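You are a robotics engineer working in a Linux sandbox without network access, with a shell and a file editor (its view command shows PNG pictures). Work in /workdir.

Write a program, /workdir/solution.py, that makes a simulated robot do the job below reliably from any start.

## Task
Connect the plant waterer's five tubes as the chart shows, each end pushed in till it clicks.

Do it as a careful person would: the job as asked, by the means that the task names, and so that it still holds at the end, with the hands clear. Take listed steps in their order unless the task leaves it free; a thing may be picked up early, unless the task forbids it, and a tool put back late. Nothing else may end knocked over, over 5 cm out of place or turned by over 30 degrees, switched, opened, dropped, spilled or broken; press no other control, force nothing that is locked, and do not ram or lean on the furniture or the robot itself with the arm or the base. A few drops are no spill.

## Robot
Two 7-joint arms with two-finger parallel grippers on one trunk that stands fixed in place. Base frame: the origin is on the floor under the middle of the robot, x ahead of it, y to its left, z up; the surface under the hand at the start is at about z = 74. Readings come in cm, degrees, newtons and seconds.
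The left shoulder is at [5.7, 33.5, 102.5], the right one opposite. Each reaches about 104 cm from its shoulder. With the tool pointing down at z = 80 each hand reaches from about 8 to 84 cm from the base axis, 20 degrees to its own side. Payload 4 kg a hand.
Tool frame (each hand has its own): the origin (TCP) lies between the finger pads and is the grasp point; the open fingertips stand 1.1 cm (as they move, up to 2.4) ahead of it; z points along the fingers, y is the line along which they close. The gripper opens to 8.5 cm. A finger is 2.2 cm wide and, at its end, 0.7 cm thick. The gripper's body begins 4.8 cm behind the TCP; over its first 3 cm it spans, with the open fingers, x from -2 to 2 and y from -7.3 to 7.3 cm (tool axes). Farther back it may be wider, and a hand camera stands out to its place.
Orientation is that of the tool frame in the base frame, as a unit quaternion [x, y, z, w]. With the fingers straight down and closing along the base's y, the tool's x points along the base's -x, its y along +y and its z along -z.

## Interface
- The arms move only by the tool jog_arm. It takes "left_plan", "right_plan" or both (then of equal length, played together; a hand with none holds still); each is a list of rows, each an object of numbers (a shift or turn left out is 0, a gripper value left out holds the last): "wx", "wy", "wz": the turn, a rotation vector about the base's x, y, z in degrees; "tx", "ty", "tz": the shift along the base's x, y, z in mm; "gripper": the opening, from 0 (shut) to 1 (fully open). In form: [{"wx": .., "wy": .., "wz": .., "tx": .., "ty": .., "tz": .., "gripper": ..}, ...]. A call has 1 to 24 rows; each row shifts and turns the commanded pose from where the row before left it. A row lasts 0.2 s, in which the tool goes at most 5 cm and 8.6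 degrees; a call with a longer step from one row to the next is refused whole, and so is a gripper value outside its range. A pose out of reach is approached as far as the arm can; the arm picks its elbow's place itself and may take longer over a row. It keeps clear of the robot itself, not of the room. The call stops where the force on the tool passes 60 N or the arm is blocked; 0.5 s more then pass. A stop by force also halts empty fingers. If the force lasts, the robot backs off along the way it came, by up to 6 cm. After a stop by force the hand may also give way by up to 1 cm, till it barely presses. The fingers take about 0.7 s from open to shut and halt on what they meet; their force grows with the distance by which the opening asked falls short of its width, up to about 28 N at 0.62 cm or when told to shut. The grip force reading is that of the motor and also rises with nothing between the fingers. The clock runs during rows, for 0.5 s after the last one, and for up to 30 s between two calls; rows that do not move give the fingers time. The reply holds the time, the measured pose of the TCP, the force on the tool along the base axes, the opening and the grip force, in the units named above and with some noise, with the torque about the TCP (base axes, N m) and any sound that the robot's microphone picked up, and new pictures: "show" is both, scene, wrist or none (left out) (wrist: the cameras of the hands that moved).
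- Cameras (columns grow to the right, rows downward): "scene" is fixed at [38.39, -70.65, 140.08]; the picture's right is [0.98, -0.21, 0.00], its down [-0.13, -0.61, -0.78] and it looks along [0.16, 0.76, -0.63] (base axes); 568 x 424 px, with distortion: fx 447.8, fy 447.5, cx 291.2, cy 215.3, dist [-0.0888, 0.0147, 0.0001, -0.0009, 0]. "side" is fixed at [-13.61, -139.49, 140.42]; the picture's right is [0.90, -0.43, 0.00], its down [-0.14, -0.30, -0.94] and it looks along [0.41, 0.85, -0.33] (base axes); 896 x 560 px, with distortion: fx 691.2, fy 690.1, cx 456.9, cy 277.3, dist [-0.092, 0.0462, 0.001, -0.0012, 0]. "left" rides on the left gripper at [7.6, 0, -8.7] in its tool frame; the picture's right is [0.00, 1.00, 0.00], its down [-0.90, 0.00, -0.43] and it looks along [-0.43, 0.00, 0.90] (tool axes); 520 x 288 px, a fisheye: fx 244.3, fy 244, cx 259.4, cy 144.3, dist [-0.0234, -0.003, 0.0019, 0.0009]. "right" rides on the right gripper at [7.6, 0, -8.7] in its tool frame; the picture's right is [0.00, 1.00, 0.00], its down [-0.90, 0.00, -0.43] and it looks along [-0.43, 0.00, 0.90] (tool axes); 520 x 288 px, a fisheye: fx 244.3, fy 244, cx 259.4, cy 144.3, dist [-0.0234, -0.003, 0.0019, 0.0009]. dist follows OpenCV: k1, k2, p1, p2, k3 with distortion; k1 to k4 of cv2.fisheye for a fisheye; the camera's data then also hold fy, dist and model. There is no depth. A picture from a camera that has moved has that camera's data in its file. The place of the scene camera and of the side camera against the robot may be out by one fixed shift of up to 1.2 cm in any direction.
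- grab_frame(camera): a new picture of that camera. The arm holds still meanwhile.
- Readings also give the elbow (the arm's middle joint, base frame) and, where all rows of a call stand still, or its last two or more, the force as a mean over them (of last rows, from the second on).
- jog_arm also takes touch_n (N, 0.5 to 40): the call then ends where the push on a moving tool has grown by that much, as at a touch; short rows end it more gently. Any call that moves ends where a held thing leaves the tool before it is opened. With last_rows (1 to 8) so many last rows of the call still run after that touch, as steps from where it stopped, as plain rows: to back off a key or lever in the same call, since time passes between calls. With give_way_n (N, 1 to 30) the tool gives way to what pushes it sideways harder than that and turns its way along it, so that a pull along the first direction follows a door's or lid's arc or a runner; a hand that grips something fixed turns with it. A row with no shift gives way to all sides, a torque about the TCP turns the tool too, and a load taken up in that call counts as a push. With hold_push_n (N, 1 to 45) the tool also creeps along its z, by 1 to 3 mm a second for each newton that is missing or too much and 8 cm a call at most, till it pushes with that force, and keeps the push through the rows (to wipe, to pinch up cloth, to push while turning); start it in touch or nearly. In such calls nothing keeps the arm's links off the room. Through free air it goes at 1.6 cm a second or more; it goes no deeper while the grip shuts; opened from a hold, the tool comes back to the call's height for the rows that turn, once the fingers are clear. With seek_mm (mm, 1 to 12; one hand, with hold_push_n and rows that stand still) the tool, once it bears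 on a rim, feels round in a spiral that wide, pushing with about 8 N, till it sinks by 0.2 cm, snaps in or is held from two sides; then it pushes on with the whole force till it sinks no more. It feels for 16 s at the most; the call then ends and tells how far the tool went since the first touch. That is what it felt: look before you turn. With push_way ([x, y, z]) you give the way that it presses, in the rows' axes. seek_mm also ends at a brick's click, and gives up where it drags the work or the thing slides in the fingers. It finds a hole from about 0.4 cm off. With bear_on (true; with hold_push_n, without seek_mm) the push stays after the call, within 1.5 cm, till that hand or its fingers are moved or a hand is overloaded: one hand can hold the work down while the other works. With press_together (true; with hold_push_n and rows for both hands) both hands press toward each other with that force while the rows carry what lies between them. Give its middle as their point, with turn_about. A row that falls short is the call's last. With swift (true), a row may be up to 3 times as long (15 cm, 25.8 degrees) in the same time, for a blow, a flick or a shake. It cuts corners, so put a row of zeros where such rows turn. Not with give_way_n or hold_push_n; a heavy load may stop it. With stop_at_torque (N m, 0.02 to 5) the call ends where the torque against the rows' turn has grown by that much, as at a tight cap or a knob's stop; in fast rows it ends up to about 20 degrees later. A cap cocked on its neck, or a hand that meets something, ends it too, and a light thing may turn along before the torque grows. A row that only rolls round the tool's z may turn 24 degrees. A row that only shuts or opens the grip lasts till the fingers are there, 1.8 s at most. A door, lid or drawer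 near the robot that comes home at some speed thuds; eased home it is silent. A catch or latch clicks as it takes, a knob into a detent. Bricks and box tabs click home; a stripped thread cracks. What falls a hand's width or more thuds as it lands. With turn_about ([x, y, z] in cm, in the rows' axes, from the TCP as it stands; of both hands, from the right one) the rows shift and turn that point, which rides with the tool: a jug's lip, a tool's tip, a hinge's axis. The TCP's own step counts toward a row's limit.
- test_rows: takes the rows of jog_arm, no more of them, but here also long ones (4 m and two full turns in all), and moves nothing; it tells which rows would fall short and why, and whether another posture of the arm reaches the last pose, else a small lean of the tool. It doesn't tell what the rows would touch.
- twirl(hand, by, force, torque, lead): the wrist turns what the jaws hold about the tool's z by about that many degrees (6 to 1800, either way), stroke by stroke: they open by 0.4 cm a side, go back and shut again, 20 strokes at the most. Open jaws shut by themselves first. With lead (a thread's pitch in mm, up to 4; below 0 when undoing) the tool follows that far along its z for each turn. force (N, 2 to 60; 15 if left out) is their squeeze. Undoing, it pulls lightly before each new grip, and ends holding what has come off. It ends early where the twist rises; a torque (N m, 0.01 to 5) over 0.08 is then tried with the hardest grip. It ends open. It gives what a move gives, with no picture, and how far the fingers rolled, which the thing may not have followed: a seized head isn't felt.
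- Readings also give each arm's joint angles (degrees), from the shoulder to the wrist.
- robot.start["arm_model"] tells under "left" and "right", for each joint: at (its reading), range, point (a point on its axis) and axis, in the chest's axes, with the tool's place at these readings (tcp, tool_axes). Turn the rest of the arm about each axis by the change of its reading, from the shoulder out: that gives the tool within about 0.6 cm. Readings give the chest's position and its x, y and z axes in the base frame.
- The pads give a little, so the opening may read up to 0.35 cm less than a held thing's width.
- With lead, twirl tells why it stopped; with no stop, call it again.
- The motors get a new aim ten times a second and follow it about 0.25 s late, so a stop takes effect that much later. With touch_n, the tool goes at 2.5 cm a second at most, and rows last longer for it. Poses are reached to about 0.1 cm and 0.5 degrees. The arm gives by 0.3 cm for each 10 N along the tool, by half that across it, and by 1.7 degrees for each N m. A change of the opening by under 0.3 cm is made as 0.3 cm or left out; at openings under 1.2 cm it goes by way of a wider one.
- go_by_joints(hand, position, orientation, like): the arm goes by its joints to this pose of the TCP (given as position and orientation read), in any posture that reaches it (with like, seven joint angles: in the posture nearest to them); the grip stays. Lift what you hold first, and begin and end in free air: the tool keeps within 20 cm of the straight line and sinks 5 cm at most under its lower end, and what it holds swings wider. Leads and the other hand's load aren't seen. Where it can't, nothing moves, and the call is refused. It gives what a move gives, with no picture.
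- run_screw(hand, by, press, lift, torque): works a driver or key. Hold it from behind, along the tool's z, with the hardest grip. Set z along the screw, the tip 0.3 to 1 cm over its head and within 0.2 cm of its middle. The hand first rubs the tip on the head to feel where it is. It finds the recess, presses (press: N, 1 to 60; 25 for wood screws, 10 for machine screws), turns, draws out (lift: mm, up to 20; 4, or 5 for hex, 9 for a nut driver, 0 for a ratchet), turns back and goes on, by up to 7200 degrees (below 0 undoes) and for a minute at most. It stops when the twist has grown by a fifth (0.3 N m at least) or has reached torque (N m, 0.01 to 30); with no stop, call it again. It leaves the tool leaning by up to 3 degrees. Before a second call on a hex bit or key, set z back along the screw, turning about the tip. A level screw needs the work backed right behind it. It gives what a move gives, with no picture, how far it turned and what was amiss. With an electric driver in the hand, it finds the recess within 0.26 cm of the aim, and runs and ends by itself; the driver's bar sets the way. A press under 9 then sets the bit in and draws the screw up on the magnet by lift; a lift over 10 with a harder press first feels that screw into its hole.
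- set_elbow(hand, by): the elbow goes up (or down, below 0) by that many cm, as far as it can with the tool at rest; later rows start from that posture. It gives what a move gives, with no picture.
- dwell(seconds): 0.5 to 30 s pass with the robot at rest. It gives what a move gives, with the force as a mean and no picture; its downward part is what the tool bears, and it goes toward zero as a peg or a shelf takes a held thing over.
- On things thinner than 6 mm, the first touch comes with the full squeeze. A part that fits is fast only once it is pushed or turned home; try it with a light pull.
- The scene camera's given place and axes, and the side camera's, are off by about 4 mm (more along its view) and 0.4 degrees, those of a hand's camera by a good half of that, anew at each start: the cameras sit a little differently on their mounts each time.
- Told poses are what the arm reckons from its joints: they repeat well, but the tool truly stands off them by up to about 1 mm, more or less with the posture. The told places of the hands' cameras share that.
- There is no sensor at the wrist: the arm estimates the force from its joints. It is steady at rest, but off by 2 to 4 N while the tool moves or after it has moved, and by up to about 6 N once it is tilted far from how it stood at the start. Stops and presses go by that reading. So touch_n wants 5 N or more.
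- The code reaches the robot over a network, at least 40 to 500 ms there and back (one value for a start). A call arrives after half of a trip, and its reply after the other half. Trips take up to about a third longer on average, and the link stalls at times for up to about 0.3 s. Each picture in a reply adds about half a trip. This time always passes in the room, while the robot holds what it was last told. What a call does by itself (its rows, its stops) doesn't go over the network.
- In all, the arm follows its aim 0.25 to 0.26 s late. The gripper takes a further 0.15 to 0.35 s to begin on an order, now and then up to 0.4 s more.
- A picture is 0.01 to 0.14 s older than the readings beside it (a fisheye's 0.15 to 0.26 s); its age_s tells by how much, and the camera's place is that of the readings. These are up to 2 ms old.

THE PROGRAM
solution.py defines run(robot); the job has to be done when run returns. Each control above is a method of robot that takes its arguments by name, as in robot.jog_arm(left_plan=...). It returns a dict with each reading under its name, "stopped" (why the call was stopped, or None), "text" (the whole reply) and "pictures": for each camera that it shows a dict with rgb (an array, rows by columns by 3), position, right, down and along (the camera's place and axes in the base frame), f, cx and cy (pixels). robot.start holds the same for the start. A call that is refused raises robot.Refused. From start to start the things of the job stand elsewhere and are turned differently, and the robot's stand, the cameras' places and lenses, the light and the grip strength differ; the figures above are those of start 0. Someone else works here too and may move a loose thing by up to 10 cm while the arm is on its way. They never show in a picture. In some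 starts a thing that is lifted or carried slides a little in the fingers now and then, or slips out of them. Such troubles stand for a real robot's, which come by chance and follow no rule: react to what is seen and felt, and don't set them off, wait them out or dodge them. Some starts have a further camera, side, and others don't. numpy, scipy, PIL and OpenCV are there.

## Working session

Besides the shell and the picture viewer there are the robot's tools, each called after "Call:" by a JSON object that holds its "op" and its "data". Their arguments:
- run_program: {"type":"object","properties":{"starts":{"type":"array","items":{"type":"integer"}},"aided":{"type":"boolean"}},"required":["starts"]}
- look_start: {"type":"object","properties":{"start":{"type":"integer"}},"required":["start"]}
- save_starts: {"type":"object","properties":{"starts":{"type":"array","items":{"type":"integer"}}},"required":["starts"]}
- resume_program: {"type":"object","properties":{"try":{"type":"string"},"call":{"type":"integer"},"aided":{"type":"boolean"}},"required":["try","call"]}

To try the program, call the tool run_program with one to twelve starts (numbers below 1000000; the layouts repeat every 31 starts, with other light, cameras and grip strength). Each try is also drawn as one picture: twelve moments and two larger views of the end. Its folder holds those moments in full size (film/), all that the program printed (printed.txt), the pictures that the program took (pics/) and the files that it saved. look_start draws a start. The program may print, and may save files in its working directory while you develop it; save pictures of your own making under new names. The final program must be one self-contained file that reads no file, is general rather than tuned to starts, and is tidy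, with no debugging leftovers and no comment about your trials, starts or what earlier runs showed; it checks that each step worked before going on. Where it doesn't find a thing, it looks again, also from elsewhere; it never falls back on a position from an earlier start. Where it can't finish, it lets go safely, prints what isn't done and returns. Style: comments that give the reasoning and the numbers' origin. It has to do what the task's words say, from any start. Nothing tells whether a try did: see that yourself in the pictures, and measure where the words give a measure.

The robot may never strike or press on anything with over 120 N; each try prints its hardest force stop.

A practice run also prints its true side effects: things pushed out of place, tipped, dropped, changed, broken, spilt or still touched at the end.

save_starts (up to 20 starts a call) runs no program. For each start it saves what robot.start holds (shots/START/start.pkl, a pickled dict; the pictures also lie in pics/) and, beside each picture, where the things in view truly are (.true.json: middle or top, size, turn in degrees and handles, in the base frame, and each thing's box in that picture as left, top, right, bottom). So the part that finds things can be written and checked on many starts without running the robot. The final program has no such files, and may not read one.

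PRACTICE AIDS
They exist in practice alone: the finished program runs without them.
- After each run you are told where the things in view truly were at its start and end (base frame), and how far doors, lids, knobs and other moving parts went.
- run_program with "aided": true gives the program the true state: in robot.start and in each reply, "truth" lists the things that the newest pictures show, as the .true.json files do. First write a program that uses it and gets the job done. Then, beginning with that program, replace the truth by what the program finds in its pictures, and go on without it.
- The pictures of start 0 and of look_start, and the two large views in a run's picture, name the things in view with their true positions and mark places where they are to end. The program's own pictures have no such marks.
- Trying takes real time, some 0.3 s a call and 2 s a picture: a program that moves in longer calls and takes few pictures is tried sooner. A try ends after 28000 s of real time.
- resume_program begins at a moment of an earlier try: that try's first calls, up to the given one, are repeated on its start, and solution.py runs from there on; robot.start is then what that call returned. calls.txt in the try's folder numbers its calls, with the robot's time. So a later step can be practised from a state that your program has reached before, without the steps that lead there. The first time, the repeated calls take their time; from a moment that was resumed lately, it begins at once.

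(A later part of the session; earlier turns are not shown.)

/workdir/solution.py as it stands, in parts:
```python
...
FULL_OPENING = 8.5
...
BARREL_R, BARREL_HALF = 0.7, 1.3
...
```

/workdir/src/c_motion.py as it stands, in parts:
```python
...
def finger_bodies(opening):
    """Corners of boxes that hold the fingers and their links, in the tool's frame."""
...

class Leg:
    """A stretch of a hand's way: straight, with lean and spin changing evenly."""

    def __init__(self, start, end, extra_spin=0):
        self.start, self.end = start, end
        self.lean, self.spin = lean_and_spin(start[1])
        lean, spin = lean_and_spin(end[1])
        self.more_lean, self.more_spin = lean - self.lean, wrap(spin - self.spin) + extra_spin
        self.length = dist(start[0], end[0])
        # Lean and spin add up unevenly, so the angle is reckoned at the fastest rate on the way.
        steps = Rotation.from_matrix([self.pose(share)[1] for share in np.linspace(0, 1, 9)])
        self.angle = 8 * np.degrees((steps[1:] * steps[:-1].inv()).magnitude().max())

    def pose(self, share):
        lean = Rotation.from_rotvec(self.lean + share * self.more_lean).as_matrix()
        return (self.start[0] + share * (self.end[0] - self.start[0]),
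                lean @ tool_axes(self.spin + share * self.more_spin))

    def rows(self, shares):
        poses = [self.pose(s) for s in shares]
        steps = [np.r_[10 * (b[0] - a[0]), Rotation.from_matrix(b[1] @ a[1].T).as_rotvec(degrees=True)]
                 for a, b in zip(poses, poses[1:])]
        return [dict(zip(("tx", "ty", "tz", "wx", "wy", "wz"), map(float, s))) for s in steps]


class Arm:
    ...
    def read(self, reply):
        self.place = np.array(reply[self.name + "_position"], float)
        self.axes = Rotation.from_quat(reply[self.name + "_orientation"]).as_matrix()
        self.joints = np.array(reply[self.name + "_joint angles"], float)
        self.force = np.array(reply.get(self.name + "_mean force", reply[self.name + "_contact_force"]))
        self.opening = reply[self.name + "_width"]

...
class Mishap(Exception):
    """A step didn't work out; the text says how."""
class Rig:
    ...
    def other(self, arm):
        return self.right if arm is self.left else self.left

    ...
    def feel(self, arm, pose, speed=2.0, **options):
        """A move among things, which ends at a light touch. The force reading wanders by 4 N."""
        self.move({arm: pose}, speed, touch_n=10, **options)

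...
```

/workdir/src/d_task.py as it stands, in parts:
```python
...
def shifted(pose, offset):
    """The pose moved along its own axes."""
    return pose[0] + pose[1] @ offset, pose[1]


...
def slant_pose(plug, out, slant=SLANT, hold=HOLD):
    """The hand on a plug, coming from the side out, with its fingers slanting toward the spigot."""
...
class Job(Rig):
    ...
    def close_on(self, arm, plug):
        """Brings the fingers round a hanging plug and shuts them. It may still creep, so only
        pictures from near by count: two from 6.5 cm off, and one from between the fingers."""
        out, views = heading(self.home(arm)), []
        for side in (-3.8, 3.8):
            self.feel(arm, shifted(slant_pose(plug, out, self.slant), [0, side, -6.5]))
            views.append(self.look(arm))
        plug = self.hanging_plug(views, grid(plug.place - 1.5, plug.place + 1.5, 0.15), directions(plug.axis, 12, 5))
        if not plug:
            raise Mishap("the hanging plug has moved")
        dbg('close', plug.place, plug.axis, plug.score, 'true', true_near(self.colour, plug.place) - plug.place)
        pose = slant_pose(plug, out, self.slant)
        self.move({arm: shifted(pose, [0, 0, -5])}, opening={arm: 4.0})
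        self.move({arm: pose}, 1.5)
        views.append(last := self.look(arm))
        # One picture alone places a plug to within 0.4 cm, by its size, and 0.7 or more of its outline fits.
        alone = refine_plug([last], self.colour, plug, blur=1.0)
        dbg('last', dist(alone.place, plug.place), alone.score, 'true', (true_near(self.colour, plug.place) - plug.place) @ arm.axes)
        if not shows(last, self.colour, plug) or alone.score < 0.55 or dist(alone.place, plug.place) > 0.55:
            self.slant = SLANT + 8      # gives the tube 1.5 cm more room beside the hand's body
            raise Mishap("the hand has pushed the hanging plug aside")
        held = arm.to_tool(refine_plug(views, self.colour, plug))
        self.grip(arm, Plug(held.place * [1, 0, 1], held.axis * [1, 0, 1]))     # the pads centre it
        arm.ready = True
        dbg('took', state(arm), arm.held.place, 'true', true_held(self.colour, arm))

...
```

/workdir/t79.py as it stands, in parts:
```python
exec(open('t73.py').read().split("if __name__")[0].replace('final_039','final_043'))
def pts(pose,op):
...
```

```bash
cd /workdir && cp -r src old/src_043 && python3 - <<'EOF'
def sub(f,a,b):
    s=open(f).read(); assert s.count(a)==1,(f,a,s.count(a)); open(f,'w').write(s.replace(a,b))
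sub('src/c_motion.py','''class Leg:
''','''def finger_points(pose, opening):
    """Points that fill those boxes for a hand at this pose, mostly under 1 cm apart."""
    points = np.moveaxis(np.reshape(finger_bodies(opening), (4, 2, 2, 2, 3)), 0, 3)
    for _ in range(3):
        points = np.linspace(*points, 7, axis=2)
    return pose[0] + points.reshape(-1, 3) @ pose[1].T


class Leg:
''')
sub('src/d_task.py','''        for side in (-3.8, 3.8):
            self.feel(arm, shifted(slant_pose(plug, out, self.slant), [0, side, -6.5]))
''','''        poses = [shifted(slant_pose(plug, out, self.slant), [0, side, -6.5]) for side in (-3.8, 3.8)]
        # A twisted tube holds its plug up close to the holder. Points this near mean that the hands touch.
        holder = cKDTree(finger_points(self.other(arm).pose, 2 * BARREL_R))
        if min(holder.query(finger_points(pose, FULL_OPENING))[0].min() for pose in poses) < 0.6:
            raise Mishap("the plug hangs too near the other hand")
        for pose in poses:
            self.feel(arm, pose)
''')
EOF
python3 final.py && sed -e "s/final_043/final_new/" -e "s/^def gap.*/def gap(a,oa,b,ob): return cKDTree(finger_points(a,oa)).query(finger_points(b,ob))[0].min()/" t79.py > t80.py && cp solution.py old/final_new.py && python3 t80.py && python3 - <<'EOF'
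exec(open('/workdir/solution.py').read())
P=finger_points((np.zeros(3),np.eye(3)),8.5); B=np.concatenate(finger_bodies(8.5))
print(P.shape,P.min(0),P.max(0),B.min(0),B.max(0),cKDTree(P).query(B)[0].max())
EOF
```

```text
unused in port_outline {'_view'}
unused def run
1461 lines
1072 [ 0.07  1.52  2.16  4.91  7.24 20.98]
0.07 024_start112 557 right None
0.14 027_start12 367 left None
0.34 027_start13 290 left None
1.16 027_start17 37 left None
1.17 026_start131 333 right None
1.23 026_start143 200 left None
1.27 027_start13 221 left None
1.3 027_start13 234 left None
1.41 024_start112 203 left None
1.49 027_start15 209 right None
1.51 027_start12 289 right None
1.52 026_start152 333 right None
1.54 027_start20 185 right None
1.55 027_start13 247 left None
1.57 027_start16 397 right None
1.58 024_start118 262 right None
[]
[(-6.8, np.float64(0.07)), (-3.8, np.float64(0.03)), (-2, np.float64(0.08)), (-0.8, np.float64(0.08)), (0.8, np.float64(1.2)), (2, np.float64(2.37)), (3.8, np.float64(4.16)), (6.8, np.float64(7.16))] [np.float64(0.69), np.float64(0.6), np.float64(0.9)]
[(-6.8, np.float64(0.06)), (-3.8, np.float64(0.06)), (-2, np.float64(0.06)), (-0.8, np.float64(0.07)), (0.8, np.float64(1.53)), (2, np.float64(2.7)), (3.8, np.float64(4.49)), (6.8, np.float64(7.49))] [np.float64(1.1), np.float64(0.85), np.float64(1.26)]
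(1372, 3) [-3.   -7.55 -8.  ] [3.   7.55 1.1 ] [-3.   -7.55 -8.  ] [3.   7.55 1.1 ] 0.0
```

```bash
cd /workdir && ls old | tail -20 && cmp solution.py old/final_new.py && wc solution.py && diff old/final_043.py solution.py
```

```text
final_029.py
final_039.py
final_043.py
final_new.py
src_026
src_028
src_029
src_039
src_043
 1461 10225 77303 solution.py
611a612,619
> def finger_points(pose, opening):
>     """Points that fill those boxes for a hand at this pose, mostly under 1 cm apart."""
>     points = np.moveaxis(np.reshape(finger_bodies(opening), (4, 2, 2, 2, 3)), 0, 3)
>     for _ in range(3):
>         points = np.linspace(*points, 7, axis=2)
>     return pose[0] + points.reshape(-1, 3) @ pose[1].T
> 
> 
1201,1202c1209,1215
<         for side in (-3.8, 3.8):
<             self.feel(arm, shifted(slant_pose(plug, out, self.slant), [0, side, -6.5]))
---
>         poses = [shifted(slant_pose(plug, out, self.slant), [0, side, -6.5]) for side in (-3.8, 3.8)]
>         # A twisted tube holds its plug up close to the holder. Points this near mean that the hands touch.
>         holder = cKDTree(finger_points(self.other(arm).pose, 2 * BARREL_R))
>         if min(holder.query(finger_points(pose, FULL_OPENING))[0].min() for pose in poses) < 0.6:
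>             raise Mishap("the plug hangs too near the other hand")
>         for pose in poses:
>             self.feel(arm, pose)
```

Call:
{"op": "run_program", "data": {"starts": [93003]}}

```text
start 93003: the program ran to its end; ended at 1136 s after 479 calls; force stops 0; side effects: none; picture: runs/046_start93003/film.png
truly, at the start (base frame, cm): blue tube middle [41.4, 34.6, 74.4]; blue tube connector middle [50.6, 32.0, 74.7], turned -118.0 degrees; blue tube connector middle [49.7, 30.4, 74.7], turned -105.0 degrees; black tube middle [35.9, 22.7, 75.9]; black tube connector middle [45.0, 24.9, 74.9], turned 134.0 degrees; black tube connector middle [44.7, 20.0, 74.7], turned 69.0 degrees; green tube middle [32.7, 15.0, 74.3]; green tube connector middle [42.3, 14.3, 74.7], turned -108.0 degrees; green tube connector middle [41.0, 10.1, 74.7], turned -107.0 degrees; red tube middle [37.9, -22.4, 74.4]; red tube connector middle [45.6, -16.6, 74.7], turned -66.0 degrees; red tube connector middle [47.3, -20.6, 74.7], turned -66.0 degrees; yellow tube middle [43.7, -29.5, 74.4]; yellow tube connector middle [53.3, -28.0, 74.7], turned -94.0 degrees; yellow tube connector middle [53.0, -32.4, 74.7], turned -94.0 degrees; dip tube middle [55.2, 40.5, 79.9], turned 90.0 degrees
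truly, at the end (base frame, cm): blue tube middle [55.7, -13.1, 89.9]; blue tube connector middle [62.1, -21.2, 82.9], turned 134.0 degrees; blue tube connector middle [50.4, -5.9, 80.7], turned 117.0 degrees; black tube middle [58.0, 9.9, 91.2]; black tube connector middle [66.9, 16.0, 86.3], turned -158.0 degrees; black tube connector middle [50.1, 5.5, 80.7], turned -116.0 degrees; green tube middle [56.3, -10.7, 90.8]; green tube connector middle [50.5, -9.7, 80.7], turned -34.0 degrees; green tube connector middle [62.2, -13.0, 82.9], turned -5.0 degrees; red tube middle [55.6, -1.3, 90.7]; red tube connector middle [62.4, -4.8, 82.9], turned -175.0 degrees; red tube connector middle [50.2, 1.7, 80.8], turned -150.0 degrees; yellow tube middle [56.3, -0.4, 90.7]; yellow tube connector middle [50.3, -2.1, 80.7], turned 66.0 degrees; yellow tube connector middle [62.5, 3.4, 82.9], turned 43.0 degrees; dip tube middle [55.2, 40.5, 79.9], turned 90.0 degrees
black tube: the hanging plug isn't in sight
black tube: the plug hangs too near the other hand
black tube: the plug hangs too near the other hand
black tube: the plug hangs too near the other hand
blue tube: the left hand has no hold of the plug
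All five tubes are connected; each end clicked.
```

View /workdir/runs/046_start93003/film.png

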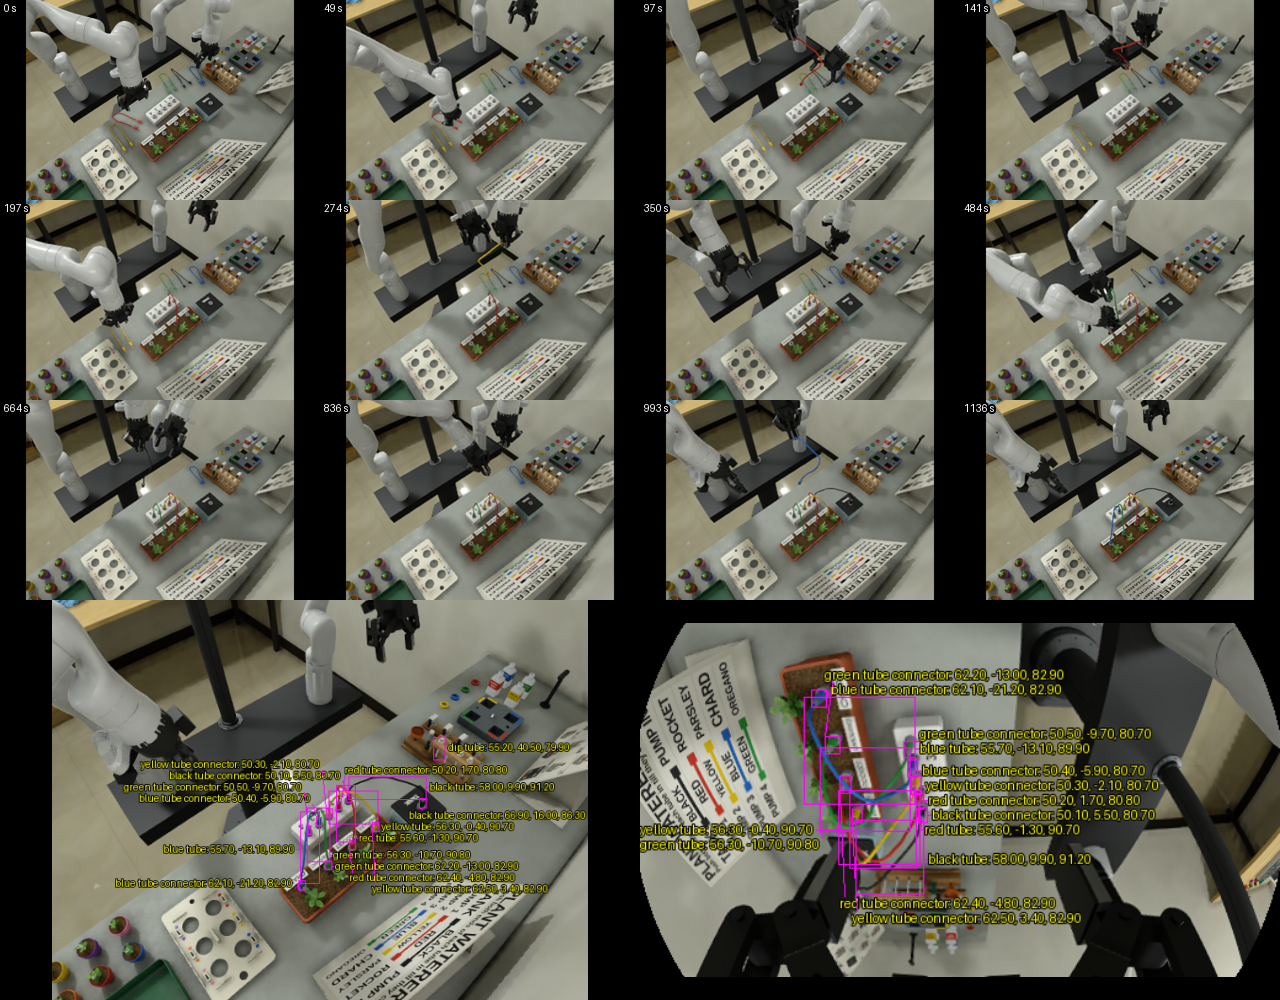

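```bash
cd /workdir && cat runs/046_start93003/printed.txt | head -30; grep -n -i "touch\|stopped" runs/046_start93003/calls.txt | grep -v touch_n | head -20
```

```text
black tube: the hanging plug isn't in sight
black tube: the plug hangs too near the other hand
black tube: the plug hangs too near the other hand
black tube: the plug hangs too near the other hand
blue tube: the left hand has no hold of the plug
All five tubes are connected; each end clicked.
```

Call:
{"op": "run_program", "data": {"starts": [217034,248075,341122,372124,465162,496196,589234,682268,713303,806337,899346,961394]}}

```text
start 217034: the program ran to its end; ended at 1054 s after 467 calls; force stops 0; side effects: none; picture: runs/047_start217034/film.png
truly, at the start (base frame, cm): blue tube middle [41.4, 34.6, 74.4]; blue tube connector middle [50.6, 32.0, 74.7], turned -118.0 degrees; blue tube connector middle [49.7, 30.4, 74.7], turned -105.0 degrees; black tube middle [35.9, 22.7, 75.9]; black tube connector middle [45.0, 25.0, 74.9], turned 134.0 degrees; black tube connector middle [44.7, 20.0, 74.7], turned 69.0 degrees; green tube middle [32.7, 15.0, 74.3]; green tube connector middle [42.3, 14.3, 74.7], turned -107.0 degrees; green tube connector middle [41.0, 10.1, 74.7], turned -107.0 degrees; red tube middle [37.9, -22.4, 74.4]; red tube connector middle [45.6, -16.5, 74.7], turned -66.0 degrees; red tube connector middle [47.4, -20.6, 74.7], turned -66.0 degrees; yellow tube middle [43.8, -29.5, 74.4]; yellow tube connector middle [53.3, -28.0, 74.7], turned -94.0 degrees; yellow tube connector middle [53.0, -32.4, 74.7], turned -94.0 degrees; herb trough middle [64.0, -8.9, 79.6], turned -91.0 degrees
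truly, at the end (base frame, cm): blue tube middle [55.8, -13.1, 89.9]; blue tube connector middle [62.2, -21.2, 82.9], turned 135.0 degrees; blue tube connector middle [50.4, -5.8, 80.7], turned 116.0 degrees; black tube middle [57.9, 9.7, 91.2]; black tube connector middle [50.1, 5.6, 80.7], turned 41.0 degrees; black tube connector middle [66.9, 16.1, 86.3], turned -5.0 degrees; green tube middle [56.4, -10.6, 90.8]; green tube connector middle [50.5, -9.6, 80.7], turned -34.0 degrees; green tube connector middle [62.3, -13.0, 82.9], turned -2.0 degrees; red tube middle [55.7, -1.2, 90.7]; red tube connector middle [62.4, -4.8, 82.9], turned -176.0 degrees; red tube connector middle [50.2, 1.7, 80.7], turned -149.0 degrees; yellow tube middle [56.1, -0.2, 90.7]; yellow tube connector middle [50.3, -2.0, 80.7], turned 63.0 degrees; yellow tube connector middle [62.5, 3.4, 83.0], turned 38.0 degrees; dip tube middle [55.2, 40.5, 79.9], turned 90.0 degrees
black tube: the plug hangs too near the other hand
black tube: the plug hangs too near the other hand
black tube: the plug hangs too near the other hand
blue tube: the left hand has no hold of the plug
All five tubes are connected; each end clicked.

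start 248075: the program ran to its end; ended at 851 s after 412 calls; force stops 0; side effects: none; picture: runs/047_start248075/film.png
truly, at the start (base frame, cm): blue tube middle [23.1, 31.1, 74.4]; blue tube connector middle [29.3, 38.4, 74.7], turned -54.0 degrees; blue tube connector middle [31.9, 34.9, 74.7], turned -54.0 degrees; black tube middle [32.3, 24.6, 74.4]; black tube connector middle [40.4, 29.0, 74.7], turned -65.0 degrees; black tube connector middle [42.3, 25.0, 74.7], turned -65.0 degrees; green tube middle [25.1, 18.2, 74.4]; green tube connector middle [34.0, 22.0, 74.7], turned -80.0 degrees; green tube connector middle [34.8, 17.7, 74.7], turned -80.0 degrees; red tube middle [28.4, -10.7, 74.4]; red tube connector middle [38.1, -10.6, 74.7], turned -103.0 degrees; red tube connector middle [37.1, -14.8, 74.7], turned -102.0 degrees; yellow tube middle [27.7, -22.9, 74.4]; yellow tube connector middle [37.0, -20.3, 74.7], turned -88.0 degrees; yellow tube connector middle [37.2, -24.7, 74.7], turned -88.0 degrees; dip tube middle [51.0, 45.5, 79.9], turned 90.0 degrees
truly, at the end (base frame, cm): blue tube middle [41.5, -7.0, 90.0]; blue tube connector middle [47.3, -15.1, 82.9], turned 136.0 degrees; blue tube connector middle [36.2, 0.1, 80.7], turned 118.0 degrees; black tube middle [43.0, 17.5, 90.8]; black tube connector middle [52.9, 22.8, 86.3], turned -82.0 degrees; black tube connector middle [35.7, 11.5, 80.7], turned -58.0 degrees; green tube middle [41.8, -4.1, 90.8]; green tube connector middle [47.1, -7.0, 82.9], turned 142.0 degrees; green tube connector middle [36.4, -3.7, 80.8], turned 120.0 degrees; red tube middle [40.5, 4.5, 90.7]; red tube connector middle [46.8, 1.2, 82.9], turned -178.0 degrees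; red tube connector middle [35.8, 7.7, 80.8], turned -147.0 degrees; yellow tube middle [41.3, 5.4, 90.8]; yellow tube connector middle [36.0, 3.9, 80.7], turned 67.0 degrees; yellow tube connector middle [46.6, 9.4, 82.9], turned 39.0 degrees; sealed water tank middle [52.4, 22.9, 79.6], turned -97.0 degrees
blue tube: no plug lies there within reach
black tube: the hand has pushed the hanging plug aside
All five tubes are connected; each end clicked.

start 341122: the program ran to its end; ended at 877 s after 386 calls; force stops 0; side effects: none; picture: runs/047_start341122/film.png
truly, at the start (base frame, cm): blue tube middle [32.5, 29.5, 74.3]; blue tube connector middle [41.3, 33.5, 74.7], turned -79.0 degrees; blue tube connector middle [42.2, 29.2, 74.7], turned -79.0 degrees; black tube middle [40.5, 20.1, 74.4]; black tube connector middle [48.5, 25.5, 74.7], turned -69.0 degrees; black tube connector middle [50.0, 21.4, 74.7], turned -69.0 degrees; green tube middle [41.7, 12.8, 74.4]; green tube connector middle [51.1, 14.9, 74.7], turned -91.0 degrees; green tube connector middle [51.0, 10.4, 74.7], turned -91.0 degrees; red tube middle [32.2, -15.8, 74.3]; red tube connector middle [41.2, -12.1, 74.7], turned -81.0 degrees; red tube connector middle [41.8, -16.5, 74.7], turned -81.0 degrees; yellow tube middle [42.1, -31.2, 74.4]; yellow tube connector middle [50.1, -25.6, 74.7], turned -68.0 degrees; yellow tube connector middle [51.7, -29.7, 74.7], turned -68.0 degrees; drip pump middle [51.0, -2.4, 76.8], turned -85.0 degrees
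truly, at the end (base frame, cm): blue tube middle [57.0, -12.6, 90.2]; blue tube connector middle [62.8, -19.9, 82.9], turned 138.0 degrees; blue tube connector middle [52.5, -6.1, 80.7], turned 125.0 degrees; black tube middle [58.5, 12.5, 90.6]; black tube connector middle [51.4, 5.3, 80.7], turned 70.0 degrees; black tube connector middle [65.2, 22.3, 86.3], turned 28.0 degrees; green tube middle [57.4, -10.5, 91.0]; green tube connector middle [52.9, -9.9, 80.7], turned -27.0 degrees; green tube connector middle [62.7, -11.7, 83.0], turned -5.0 degrees; red tube middle [56.4, -0.3, 90.8]; red tube connector middle [62.6, -3.5, 82.9], turned -179.0 degrees; red tube connector middle [51.8, 1.5, 80.7], turned -144.0 degrees; yellow tube middle [56.9, 0.9, 90.9]; yellow tube connector middle [62.5, 4.7, 82.9], turned -177.0 degrees; yellow tube connector middle [52.2, -2.3, 80.7], turned -141.0 degrees; dip tube middle [55.2, 40.5, 79.9], turned 90.0 degrees
All five tubes are connected; each end clicked.

start 372124: the program ran to its end; ended at 799 s after 383 calls; force stops 0; side effects: none; picture: runs/047_start372124/film.png
truly, at the start (base frame, cm): blue tube middle [51.4, 34.1, 74.4]; blue tube connector middle [61.3, 33.8, 74.7], turned -113.0 degrees; blue tube connector middle [59.6, 29.7, 74.7], turned -113.0 degrees; black tube middle [44.3, 21.4, 74.4]; black tube connector middle [53.5, 24.5, 74.7], turned -85.0 degrees; black tube connector middle [53.9, 20.1, 74.7], turned -85.0 degrees; green tube middle [37.8, 13.8, 74.4]; green tube connector middle [47.0, 16.7, 74.7], turned -86.0 degrees; green tube connector middle [47.4, 12.3, 74.7], turned -86.0 degrees; red tube middle [38.6, -17.4, 74.4]; red tube connector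 middle [48.2, -16.2, 74.7], turned -96.0 degrees; red tube connector middle [47.8, -20.6, 74.7], turned -96.0 degrees; yellow tube middle [44.1, -24.4, 74.4]; yellow tube connector middle [53.4, -26.9, 74.7], turned -118.0 degrees; yellow tube connector middle [51.4, -30.8, 74.7], turned -118.0 degrees; sealed water tank middle [65.2, 19.5, 79.6], turned -102.0 degrees
truly, at the end (base frame, cm): blue tube middle [56.7, -11.0, 89.8]; blue tube connector middle [62.5, -19.2, 83.0], turned 127.0 degrees; blue tube connector middle [49.8, -5.1, 80.7], turned 116.0 degrees; black tube middle [57.8, 11.5, 91.0]; black tube connector middle [50.1, 6.3, 80.7], turned 69.0 degrees; black tube connector middle [65.7, 19.4, 86.3], turned 32.0 degrees; green tube middle [55.2, -10.5, 90.6]; green tube connector middle [49.6, -8.9, 80.8], turned -36.0 degrees; green tube connector middle [63.1, -11.0, 82.9], turned -8.0 degrees; red tube middle [56.5, 0.1, 90.6]; red tube connector middle [63.7, -2.8, 82.9], turned -176.0 degrees; red tube connector middle [50.0, 2.5, 80.7], turned -150.0 degrees; yellow tube middle [56.3, 2.0, 90.5]; yellow tube connector middle [64.3, 5.3, 82.9], turned -177.0 degrees; yellow tube connector middle [49.9, -1.3, 80.7], turned -149.0 degrees; dip tube middle [55.2, 40.5, 79.9], turned 90.0 degrees
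All five tubes are connected; each end clicked.

start 465162: the program ran to its end; ended at 802 s after 385 calls; force stops 0; side effects: none; picture: runs/047_start465162/film.png
truly, at the start (base frame, cm): blue tube middle [43.4, 43.4, 74.4]; blue tube connector middle [53.1, 43.5, 74.7], turned -103.0 degrees; blue tube connector middle [52.0, 39.2, 74.7], turned -103.0 degrees; black tube middle [31.5, 31.6, 74.4]; black tube connector middle [41.1, 32.8, 74.7], turned -97.0 degrees; black tube connector middle [40.6, 28.4, 74.7], turned -97.0 degrees; green tube middle [28.8, 6.2, 74.3]; green tube connector middle [36.4, 12.2, 74.7], turned -65.0 degrees; green tube connector middle [38.2, 8.2, 74.7], turned -65.0 degrees; red tube middle [35.3, -3.4, 74.5]; red tube connector middle [44.3, -4.1, 74.9], turned 96.0 degrees; red tube connector middle [43.9, -6.7, 74.7], turned 62.0 degrees; yellow tube middle [37.3, -16.8, 74.4]; yellow tube connector middle [46.6, -18.2, 74.7], turned -112.0 degrees; yellow tube connector middle [45.9, -21.0, 74.7], turned -104.0 degrees; dip tube middle [50.2, 50.5, 79.9], turned 90.0 degrees
truly, at the end (base frame, cm): blue tube middle [54.2, -1.8, 90.3]; blue tube connector middle [58.1, -9.6, 82.9], turned 131.0 degrees; blue tube connector middle [49.1, 4.2, 80.7], turned 116.0 degrees; black tube middle [55.1, 21.6, 91.3]; black tube connector middle [61.8, 29.6, 86.3], turned -118.0 degrees; black tube connector middle [49.1, 15.6, 80.7], turned -70.0 degrees; green tube middle [52.7, -0.9, 91.0]; green tube connector middle [49.1, 0.4, 80.7], turned -32.0 degrees; green tube connector middle [58.4, -1.5, 83.0], turned -3.0 degrees; red tube middle [53.1, 9.3, 90.7]; red tube connector middle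 [58.7, 6.8, 82.9], turned -135.0 degrees; red tube connector middle [49.1, 11.8, 80.7], turned -115.0 degrees; yellow tube middle [53.1, 11.3, 90.9]; yellow tube connector middle [59.1, 14.9, 82.9], turned -177.0 degrees; yellow tube connector middle [49.1, 8.0, 80.7], turned -144.0 degrees; sealed water tank middle [61.3, 29.6, 79.6], turned -88.0 degrees
All five tubes are connected; each end clicked.

start 496196: the program ran to its end; ended at 1489 s after 589 calls; force stops 0; side effects: none; picture: runs/047_start496196/film.png
truly, at the start (base frame, cm): blue tube middle [23.8, 19.4, 74.3]; blue tube connector middle [33.2, 21.6, 74.7], turned -90.0 degrees; blue tube connector middle [33.2, 17.3, 74.7], turned -90.0 degrees; black tube middle [33.1, 19.5, 74.7]; black tube connector middle [42.7, 19.7, 74.7], turned -103.0 degrees; black tube connector middle [41.7, 15.4, 74.7], turned -103.0 degrees; green tube middle [30.7, 12.1, 74.4]; green tube connector middle [40.3, 11.4, 74.7], turned -108.0 degrees; green tube connector middle [39.0, 7.2, 74.7], turned -108.0 degrees; red tube middle [26.5, -23.3, 74.4]; red tube connector middle [36.1, -22.2, 74.7], turned -96.0 degrees; red tube connector middle [35.6, -26.6, 74.7], turned -97.0 degrees; yellow tube middle [28.2, -30.6, 74.4]; yellow tube connector middle [37.8, -32.3, 74.7], turned -114.0 degrees; yellow tube connector middle [35.9, -36.3, 74.7], turned -113.0 degrees; sealed water tank middle [52.9, 17.8, 79.6], turned -89.0 degrees
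truly, at the end (base frame, cm): blue tube middle [45.9, -15.8, 90.3]; blue tube connector middle [51.5, -22.7, 82.9], turned 168.0 degrees; blue tube connector middle [39.6, -11.4, 80.7], turned 143.0 degrees; black tube middle [44.9, 4.9, 81.9]; black tube connector middle [39.2, 7.9, 75.3], turned -125.0 degrees; black tube connector middle [38.7, 5.6, 76.0], turned -171.0 degrees; green tube middle [44.0, -15.0, 91.1]; green tube connector middle [41.3, -14.8, 80.7], turned -7.0 degrees; green tube connector middle [48.8, -15.0, 82.9], turned 11.0 degrees; red tube middle [39.0, -0.9, 87.9]; red tube connector middle [38.8, -1.5, 77.3], turned -112.0 degrees; red tube connector middle [36.2, -4.6, 81.0], turned -124.0 degrees; yellow tube middle [46.0, -3.9, 86.5]; yellow tube connector middle [38.0, -8.0, 80.9], turned 94.0 degrees; yellow tube connector middle [52.5, -2.7, 75.9], turned 51.0 degrees; dip tube middle [45.2, 35.5, 79.9], turned 90.0 degrees
black tube: no plug lies there within reach
black tube: the left hand met something
black tube: the left hand met something
black tube: the left hand fell short
black tube: the left hand met something
black tube: no plug lies there within reach
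black tube: no plug lies there within reach
black tube: the left hand met something
black tube: no plug lies there within reach
black tube: the hand has pushed the hanging plug aside
Not done: the black tube isn't connected.
Not done: the red tube isn't seen in both of its ports.
Not done: the yellow tube isn't seen in both of its ports.
Not done: the green tube isn't seen in both of its ports.
Not done: the blue tube isn't seen in both of its ports.

start 589234: the program ran to its end; ended at 862 s after 388 calls; force stops 0; side effects: none; picture: runs/047_start589234/film.png
truly, at the start (base frame, cm): blue tube middle [23.4, 33.5, 74.3]; blue tube connector middle [32.6, 36.4, 74.7], turned -86.0 degrees; blue tube connector middle [33.0, 32.0, 74.7], turned -86.0 degrees; black tube middle [34.1, 26.9, 74.4]; black tube connector middle [43.6, 28.9, 74.7], turned -92.0 degrees; black tube connector middle [43.4, 24.5, 74.7], turned -92.0 degrees; green tube middle [26.0, 17.3, 74.4]; green tube connector middle [34.7, 21.4, 74.7], turned -79.0 degrees; green tube connector middle [35.6, 17.0, 74.7], turned -78.0 degrees; red tube middle [34.5, -12.6, 74.4]; red tube connector middle [43.9, -10.3, 74.7], turned -90.0 degrees; red tube connector middle [43.9, -14.7, 74.7], turned -90.0 degrees; yellow tube middle [33.2, -23.4, 74.4]; yellow tube connector middle [42.8, -23.3, 74.7], turned -102.0 degrees; yellow tube connector middle [41.9, -27.6, 74.7], turned -102.0 degrees; dip tube middle [48.8, 45.5, 79.9], turned 90.0 degrees
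truly, at the end (base frame, cm): blue tube middle [47.6, -5.7, 90.5]; blue tube connector middle [51.9, -12.5, 82.9], turned 135.0 degrees; blue tube connector middle [42.5, -1.0, 80.7], turned 118.0 degrees; black tube middle [48.7, 18.1, 90.6]; black tube connector middle [42.0, 10.4, 80.8], turned 71.0 degrees; black tube connector middle [54.5, 28.5, 86.3], turned 31.0 degrees; green tube middle [46.2, -4.8, 91.0]; green tube connector middle [42.7, -4.8, 80.7], turned -31.0 degrees; green tube connector middle [51.8, -4.3, 82.9], turned -6.0 degrees; red tube middle [45.9, 5.3, 91.0]; red tube connector middle [51.6, 3.9, 82.9], turned -173.0 degrees; red tube connector middle [42.1, 6.6, 80.7], turned -146.0 degrees; yellow tube middle [47.1, 6.3, 90.7]; yellow tube connector middle [42.3, 2.8, 80.7], turned 68.0 degrees; yellow tube connector middle [51.5, 12.1, 82.9], turned 39.0 degrees; sealed water tank middle [54.0, 28.7, 79.6], turned -106.0 degrees
All five tubes are connected; each end clicked.

start 682268: the program ran to its end; ended at 772 s after 384 calls; force stops 0; side effects: none; picture: runs/047_start682268/film.png
truly, at the start (base frame, cm): blue tube middle [37.1, 28.2, 74.4]; blue tube connector middle [45.9, 32.1, 74.7], turned -79.0 degrees; blue tube connector middle [46.7, 27.8, 74.7], turned -79.0 degrees; black tube middle [30.6, 16.7, 74.4]; black tube connector middle [38.0, 23.0, 74.7], turned -63.0 degrees; black tube connector middle [40.0, 19.0, 74.7], turned -63.0 degrees; green tube middle [39.7, 14.8, 74.4]; green tube connector middle [49.4, 16.8, 74.7], turned -106.0 degrees; green tube connector middle [48.2, 12.6, 74.7], turned -106.0 degrees; red tube middle [32.0, -22.5, 74.4]; red tube connector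 middle [39.8, -16.8, 74.7], turned -68.0 degrees; red tube connector middle [41.5, -20.9, 74.7], turned -68.0 degrees; yellow tube middle [39.3, -28.6, 74.4]; yellow tube connector middle [48.6, -25.7, 74.7], turned -86.0 degrees; yellow tube connector middle [48.9, -30.1, 74.7], turned -86.0 degrees; dip tube middle [53.8, 40.5, 79.9], turned 90.0 degrees
truly, at the end (base frame, cm): blue tube middle [51.6, -12.2, 90.2]; blue tube connector middle [58.6, -18.5, 82.9], turned 138.0 degrees; blue tube connector middle [45.1, -6.6, 80.7], turned 111.0 degrees; black tube middle [53.8, 11.9, 90.5]; black tube connector middle [46.2, 4.8, 80.7], turned 62.0 degrees; black tube connector middle [61.3, 21.3, 86.3], turned 30.0 degrees; green tube middle [51.8, -10.0, 90.7]; green tube connector middle [44.7, -10.3, 80.7], turned -16.0 degrees; green tube connector middle [58.1, -10.3, 82.9], turned 13.0 degrees; red tube middle [50.8, 0.2, 90.8]; red tube connector middle [57.7, -2.1, 82.9], turned -174.0 degrees; red tube connector middle [45.8, 1.0, 80.8], turned -155.0 degrees; yellow tube middle [51.2, 1.0, 90.6]; yellow tube connector middle [45.5, -2.8, 80.7], turned 60.0 degrees; yellow tube connector middle [57.2, 6.0, 82.9], turned 45.0 degrees; dip tube middle [50.2, 40.5, 79.9], turned 90.0 degrees
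All five tubes are connected; each end clicked.

start 713303: the program ran to its end; ended at 862 s after 404 calls; force stops 0; side effects: none; picture: runs/047_start713303/film.png
truly, at the start (base frame, cm): blue tube middle [42.1, 38.4, 74.4]; blue tube connector middle [50.7, 42.6, 74.7], turned -76.0 degrees; blue tube connector middle [51.8, 38.3, 74.7], turned -76.0 degrees; black tube middle [29.7, 35.2, 74.4]; black tube connector middle [39.3, 33.7, 74.7], turned -112.0 degrees; black tube connector middle [37.6, 29.7, 74.7], turned -112.0 degrees; green tube middle [40.3, 28.2, 74.4]; green tube connector middle [50.0, 28.4, 74.7], turned -102.0 degrees; green tube connector middle [49.1, 24.1, 74.7], turned -102.0 degrees; red tube middle [33.4, -4.6, 74.4]; red tube connector middle [43.0, -5.9, 74.7], turned -111.0 degrees; red tube connector middle [41.4, -10.0, 74.7], turned -111.0 degrees; yellow tube middle [38.8, -20.5, 74.4]; yellow tube connector middle [48.3, -18.6, 74.7], turned -92.0 degrees; yellow tube connector middle [48.2, -23.0, 74.7], turned -92.0 degrees; dip tube middle [50.2, 50.5, 79.9], turned 90.0 degrees
truly, at the end (base frame, cm): blue tube middle [52.0, -0.6, 89.2]; blue tube connector middle [58.0, -9.2, 83.0], turned 129.0 degrees; blue tube connector middle [45.2, 4.9, 80.8], turned 120.0 degrees; black tube middle [53.8, 22.1, 90.5]; black tube connector middle [45.1, 16.3, 80.7], turned 72.0 degrees; black tube connector middle [62.7, 30.2, 86.3], turned 33.0 degrees; green tube middle [51.2, 1.0, 90.7]; green tube connector middle [57.9, -1.0, 82.9], turned 140.0 degrees; green tube connector middle [45.1, 1.1, 80.7], turned 115.0 degrees; red tube middle [50.7, 10.1, 90.7]; red tube connector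 middle [57.8, 7.3, 83.0], turned -177.0 degrees; red tube connector middle [45.1, 12.4, 80.8], turned -146.0 degrees; yellow tube middle [51.4, 10.9, 90.6]; yellow tube connector middle [45.1, 8.7, 80.8], turned 66.0 degrees; yellow tube connector middle [57.7, 15.4, 82.9], turned 41.0 degrees; sealed water tank middle [62.2, 30.3, 79.6], turned -100.0 degrees
black tube: the left hand has no hold of the plug
All five tubes are connected; each end clicked.

start 806337: the program ran to its end; ended at 791 s after 384 calls; force stops 0; side effects: none; picture: runs/047_start806337/film.png
truly, at the start (base frame, cm): blue tube middle [28.4, 28.9, 74.5]; blue tube connector middle [37.6, 31.8, 74.7], turned -84.0 degrees; blue tube connector middle [37.8, 27.6, 74.7], turned -84.0 degrees; black tube middle [35.5, 27.5, 74.4]; black tube connector middle [44.9, 30.1, 74.7], turned -88.0 degrees; black tube connector middle [45.0, 25.7, 74.7], turned -88.0 degrees; green tube middle [39.4, 18.5, 74.4]; green tube connector middle [48.9, 20.7, 74.7], turned -90.0 degrees; green tube connector middle [48.9, 16.3, 74.7], turned -90.0 degrees; red tube middle [38.3, -15.9, 74.4]; red tube connector middle [46.1, -10.2, 74.7], turned -67.0 degrees; red tube connector middle [47.8, -14.2, 74.7], turned -67.0 degrees; yellow tube middle [31.5, -28.0, 74.4]; yellow tube connector middle [39.2, -22.1, 74.7], turned -66.0 degrees; yellow tube connector middle [41.0, -26.2, 74.7], turned -66.0 degrees; dip tube middle [50.2, 45.5, 79.9], turned 90.0 degrees
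truly, at the end (base frame, cm): blue tube middle [51.5, -5.5, 90.2]; blue tube connector middle [57.1, -12.6, 82.9], turned 138.0 degrees; blue tube connector middle [45.0, -0.5, 80.8], turned 122.0 degrees; black tube middle [52.2, 17.9, 90.4]; black tube connector middle [44.2, 11.0, 80.7], turned 70.0 degrees; black tube connector middle [60.0, 27.4, 86.4], turned 29.0 degrees; green tube middle [50.4, -5.0, 90.8]; green tube connector middle [45.3, -4.2, 80.7], turned -28.0 degrees; green tube connector middle [57.5, -4.4, 82.9], turned -2.0 degrees; red tube middle [50.4, 5.5, 90.7]; red tube connector middle [57.8, 3.8, 82.9], turned -176.0 degrees; red tube connector middle [44.5, 7.1, 80.7], turned -142.0 degrees; yellow tube middle [51.7, 6.5, 90.4]; yellow tube connector middle [44.8, 3.4, 80.7], turned 71.0 degrees; yellow tube connector middle [58.2, 12.0, 82.9], turned 40.0 degrees; dip tube middle [50.2, 45.5, 79.9], turned 90.0 degrees
All five tubes are connected; each end clicked.

start 899346: the program ran to its end; ended at 907 s after 383 calls; force stops 0; side effects: none; picture: runs/047_start899346/film.png
truly, at the start (base frame, cm): blue tube middle [39.2, 32.2, 74.4]; blue tube connector middle [48.7, 33.6, 74.7], turned -95.0 degrees; blue tube connector middle [48.4, 29.2, 74.7], turned -95.0 degrees; black tube middle [36.8, 22.1, 74.4]; black tube connector middle [46.4, 23.5, 74.7], turned -95.0 degrees; black tube connector middle [46.0, 19.1, 74.7], turned -95.0 degrees; green tube middle [38.2, 14.3, 74.4]; green tube connector middle [47.8, 15.8, 74.7], turned -95.0 degrees; green tube connector middle [47.5, 11.4, 74.7], turned -94.0 degrees; red tube middle [35.8, -18.1, 74.4]; red tube connector middle [45.0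, -15.2, 74.7], turned -86.0 degrees; red tube connector middle [45.3, -19.6, 74.7], turned -86.0 degrees; yellow tube middle [41.8, -25.6, 74.4]; yellow tube connector middle [51.4, -26.7, 74.7], turned -110.0 degrees; yellow tube connector middle [50.0, -30.8, 74.7], turned -109.0 degrees; herb trough middle [59.6, -3.4, 79.6], turned -87.0 degrees
truly, at the end (base frame, cm): blue tube middle [52.4, -9.6, 90.2]; blue tube connector middle [58.7, -15.8, 82.9], turned 139.0 degrees; blue tube connector middle [45.2, -5.8, 80.7], turned 116.0 degrees; black tube middle [51.6, 14.2, 90.4]; black tube connector middle [58.1, 24.4, 86.3], turned -113.0 degrees; black tube connector middle [45.2, 5.6, 80.7], turned -65.0 degrees; green tube middle [50.9, -9.0, 90.7]; green tube connector middle [45.2, -9.6, 80.7], turned -35.0 degrees; green tube connector middle [58.2, -7.6, 82.9], turned 0.0 degrees; red tube middle [50.7, 1.5, 90.8]; red tube connector middle [57.7, 0.6, 82.9], turned -172.0 degrees; red tube connector middle [45.2, 1.8, 80.7], turned -147.0 degrees; yellow tube middle [51.5, 2.1, 90.4]; yellow tube connector middle [45.2, -2.0, 80.7], turned 65.0 degrees; yellow tube connector middle [57.2, 8.7, 83.0], turned 42.0 degrees; dip tube middle [50.2, 40.5, 79.9], turned 90.0 degrees
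All five tubes are connected; each end clicked.

start 961394: the program ran to its end; ended at 943 s after 387 calls; force stops 0; side effects: none; picture: runs/047_start961394/film.png
truly, at the start (base frame, cm): blue tube middle [34.4, 28.3, 74.4]; blue tube connector middle [43.4, 31.9, 74.7], turned -82.0 degrees; blue tube connector middle [44.0, 27.5, 74.7], turned -81.0 degrees; black tube middle [33.3, 20.8, 74.4]; black tube connector middle [42.5, 23.7, 74.7], turned -83.0 degrees; black tube connector middle [43.0, 19.3, 74.7], turned -83.0 degrees; green tube middle [24.3, 15.8, 74.3]; green tube connector middle [33.9, 17.1, 74.7], turned -96.0 degrees; green tube connector middle [33.4, 12.7, 74.7], turned -96.0 degrees; red tube middle [31.1, -20.0, 74.4]; red tube connector middle [39.9, -16.1, 74.7], turned -80.0 degrees; red tube connector middle [40.7, -20.4, 74.7], turned -80.0 degrees; yellow tube middle [24.0, -31.6, 74.3]; yellow tube connector middle [33.0, -28.1, 74.7], turned -82.0 degrees; yellow tube connector middle [33.6, -32.5, 74.7], turned -82.0 degrees; dip tube middle [48.8, 40.5, 79.9], turned 90.0 degrees
truly, at the end (base frame, cm): blue tube middle [46.9, -11.8, 89.6]; blue tube connector middle [51.8, -20.4, 83.0], turned 136.0 degrees; blue tube connector middle [42.4, -6.3, 80.7], turned 120.0 degrees; black tube middle [50.6, 10.9, 90.7]; black tube connector middle [59.6, 18.0, 86.3], turned -109.0 degrees; black tube connector middle [42.2, 5.1, 80.7], turned -58.0 degrees; green tube middle [46.9, -10.3, 90.9]; green tube connector middle [52.1, -12.2, 82.9], turned 137.0 degrees; green tube connector middle [42.5, -10.1, 80.7], turned 119.0 degrees; red tube middle [46.4, -1.1, 90.9]; red tube connector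 middle [52.3, -4.0, 83.0], turned -180.0 degrees; red tube connector middle [42.2, 1.3, 80.7], turned -146.0 degrees; yellow tube middle [47.4, -0.2, 90.8]; yellow tube connector middle [42.4, -2.5, 80.7], turned 66.0 degrees; yellow tube connector middle [52.5, 4.2, 82.9], turned 38.0 degrees; dip tube middle [45.2, 40.5, 79.9], turned 90.0 degrees
All five tubes are connected; each end clicked.
```

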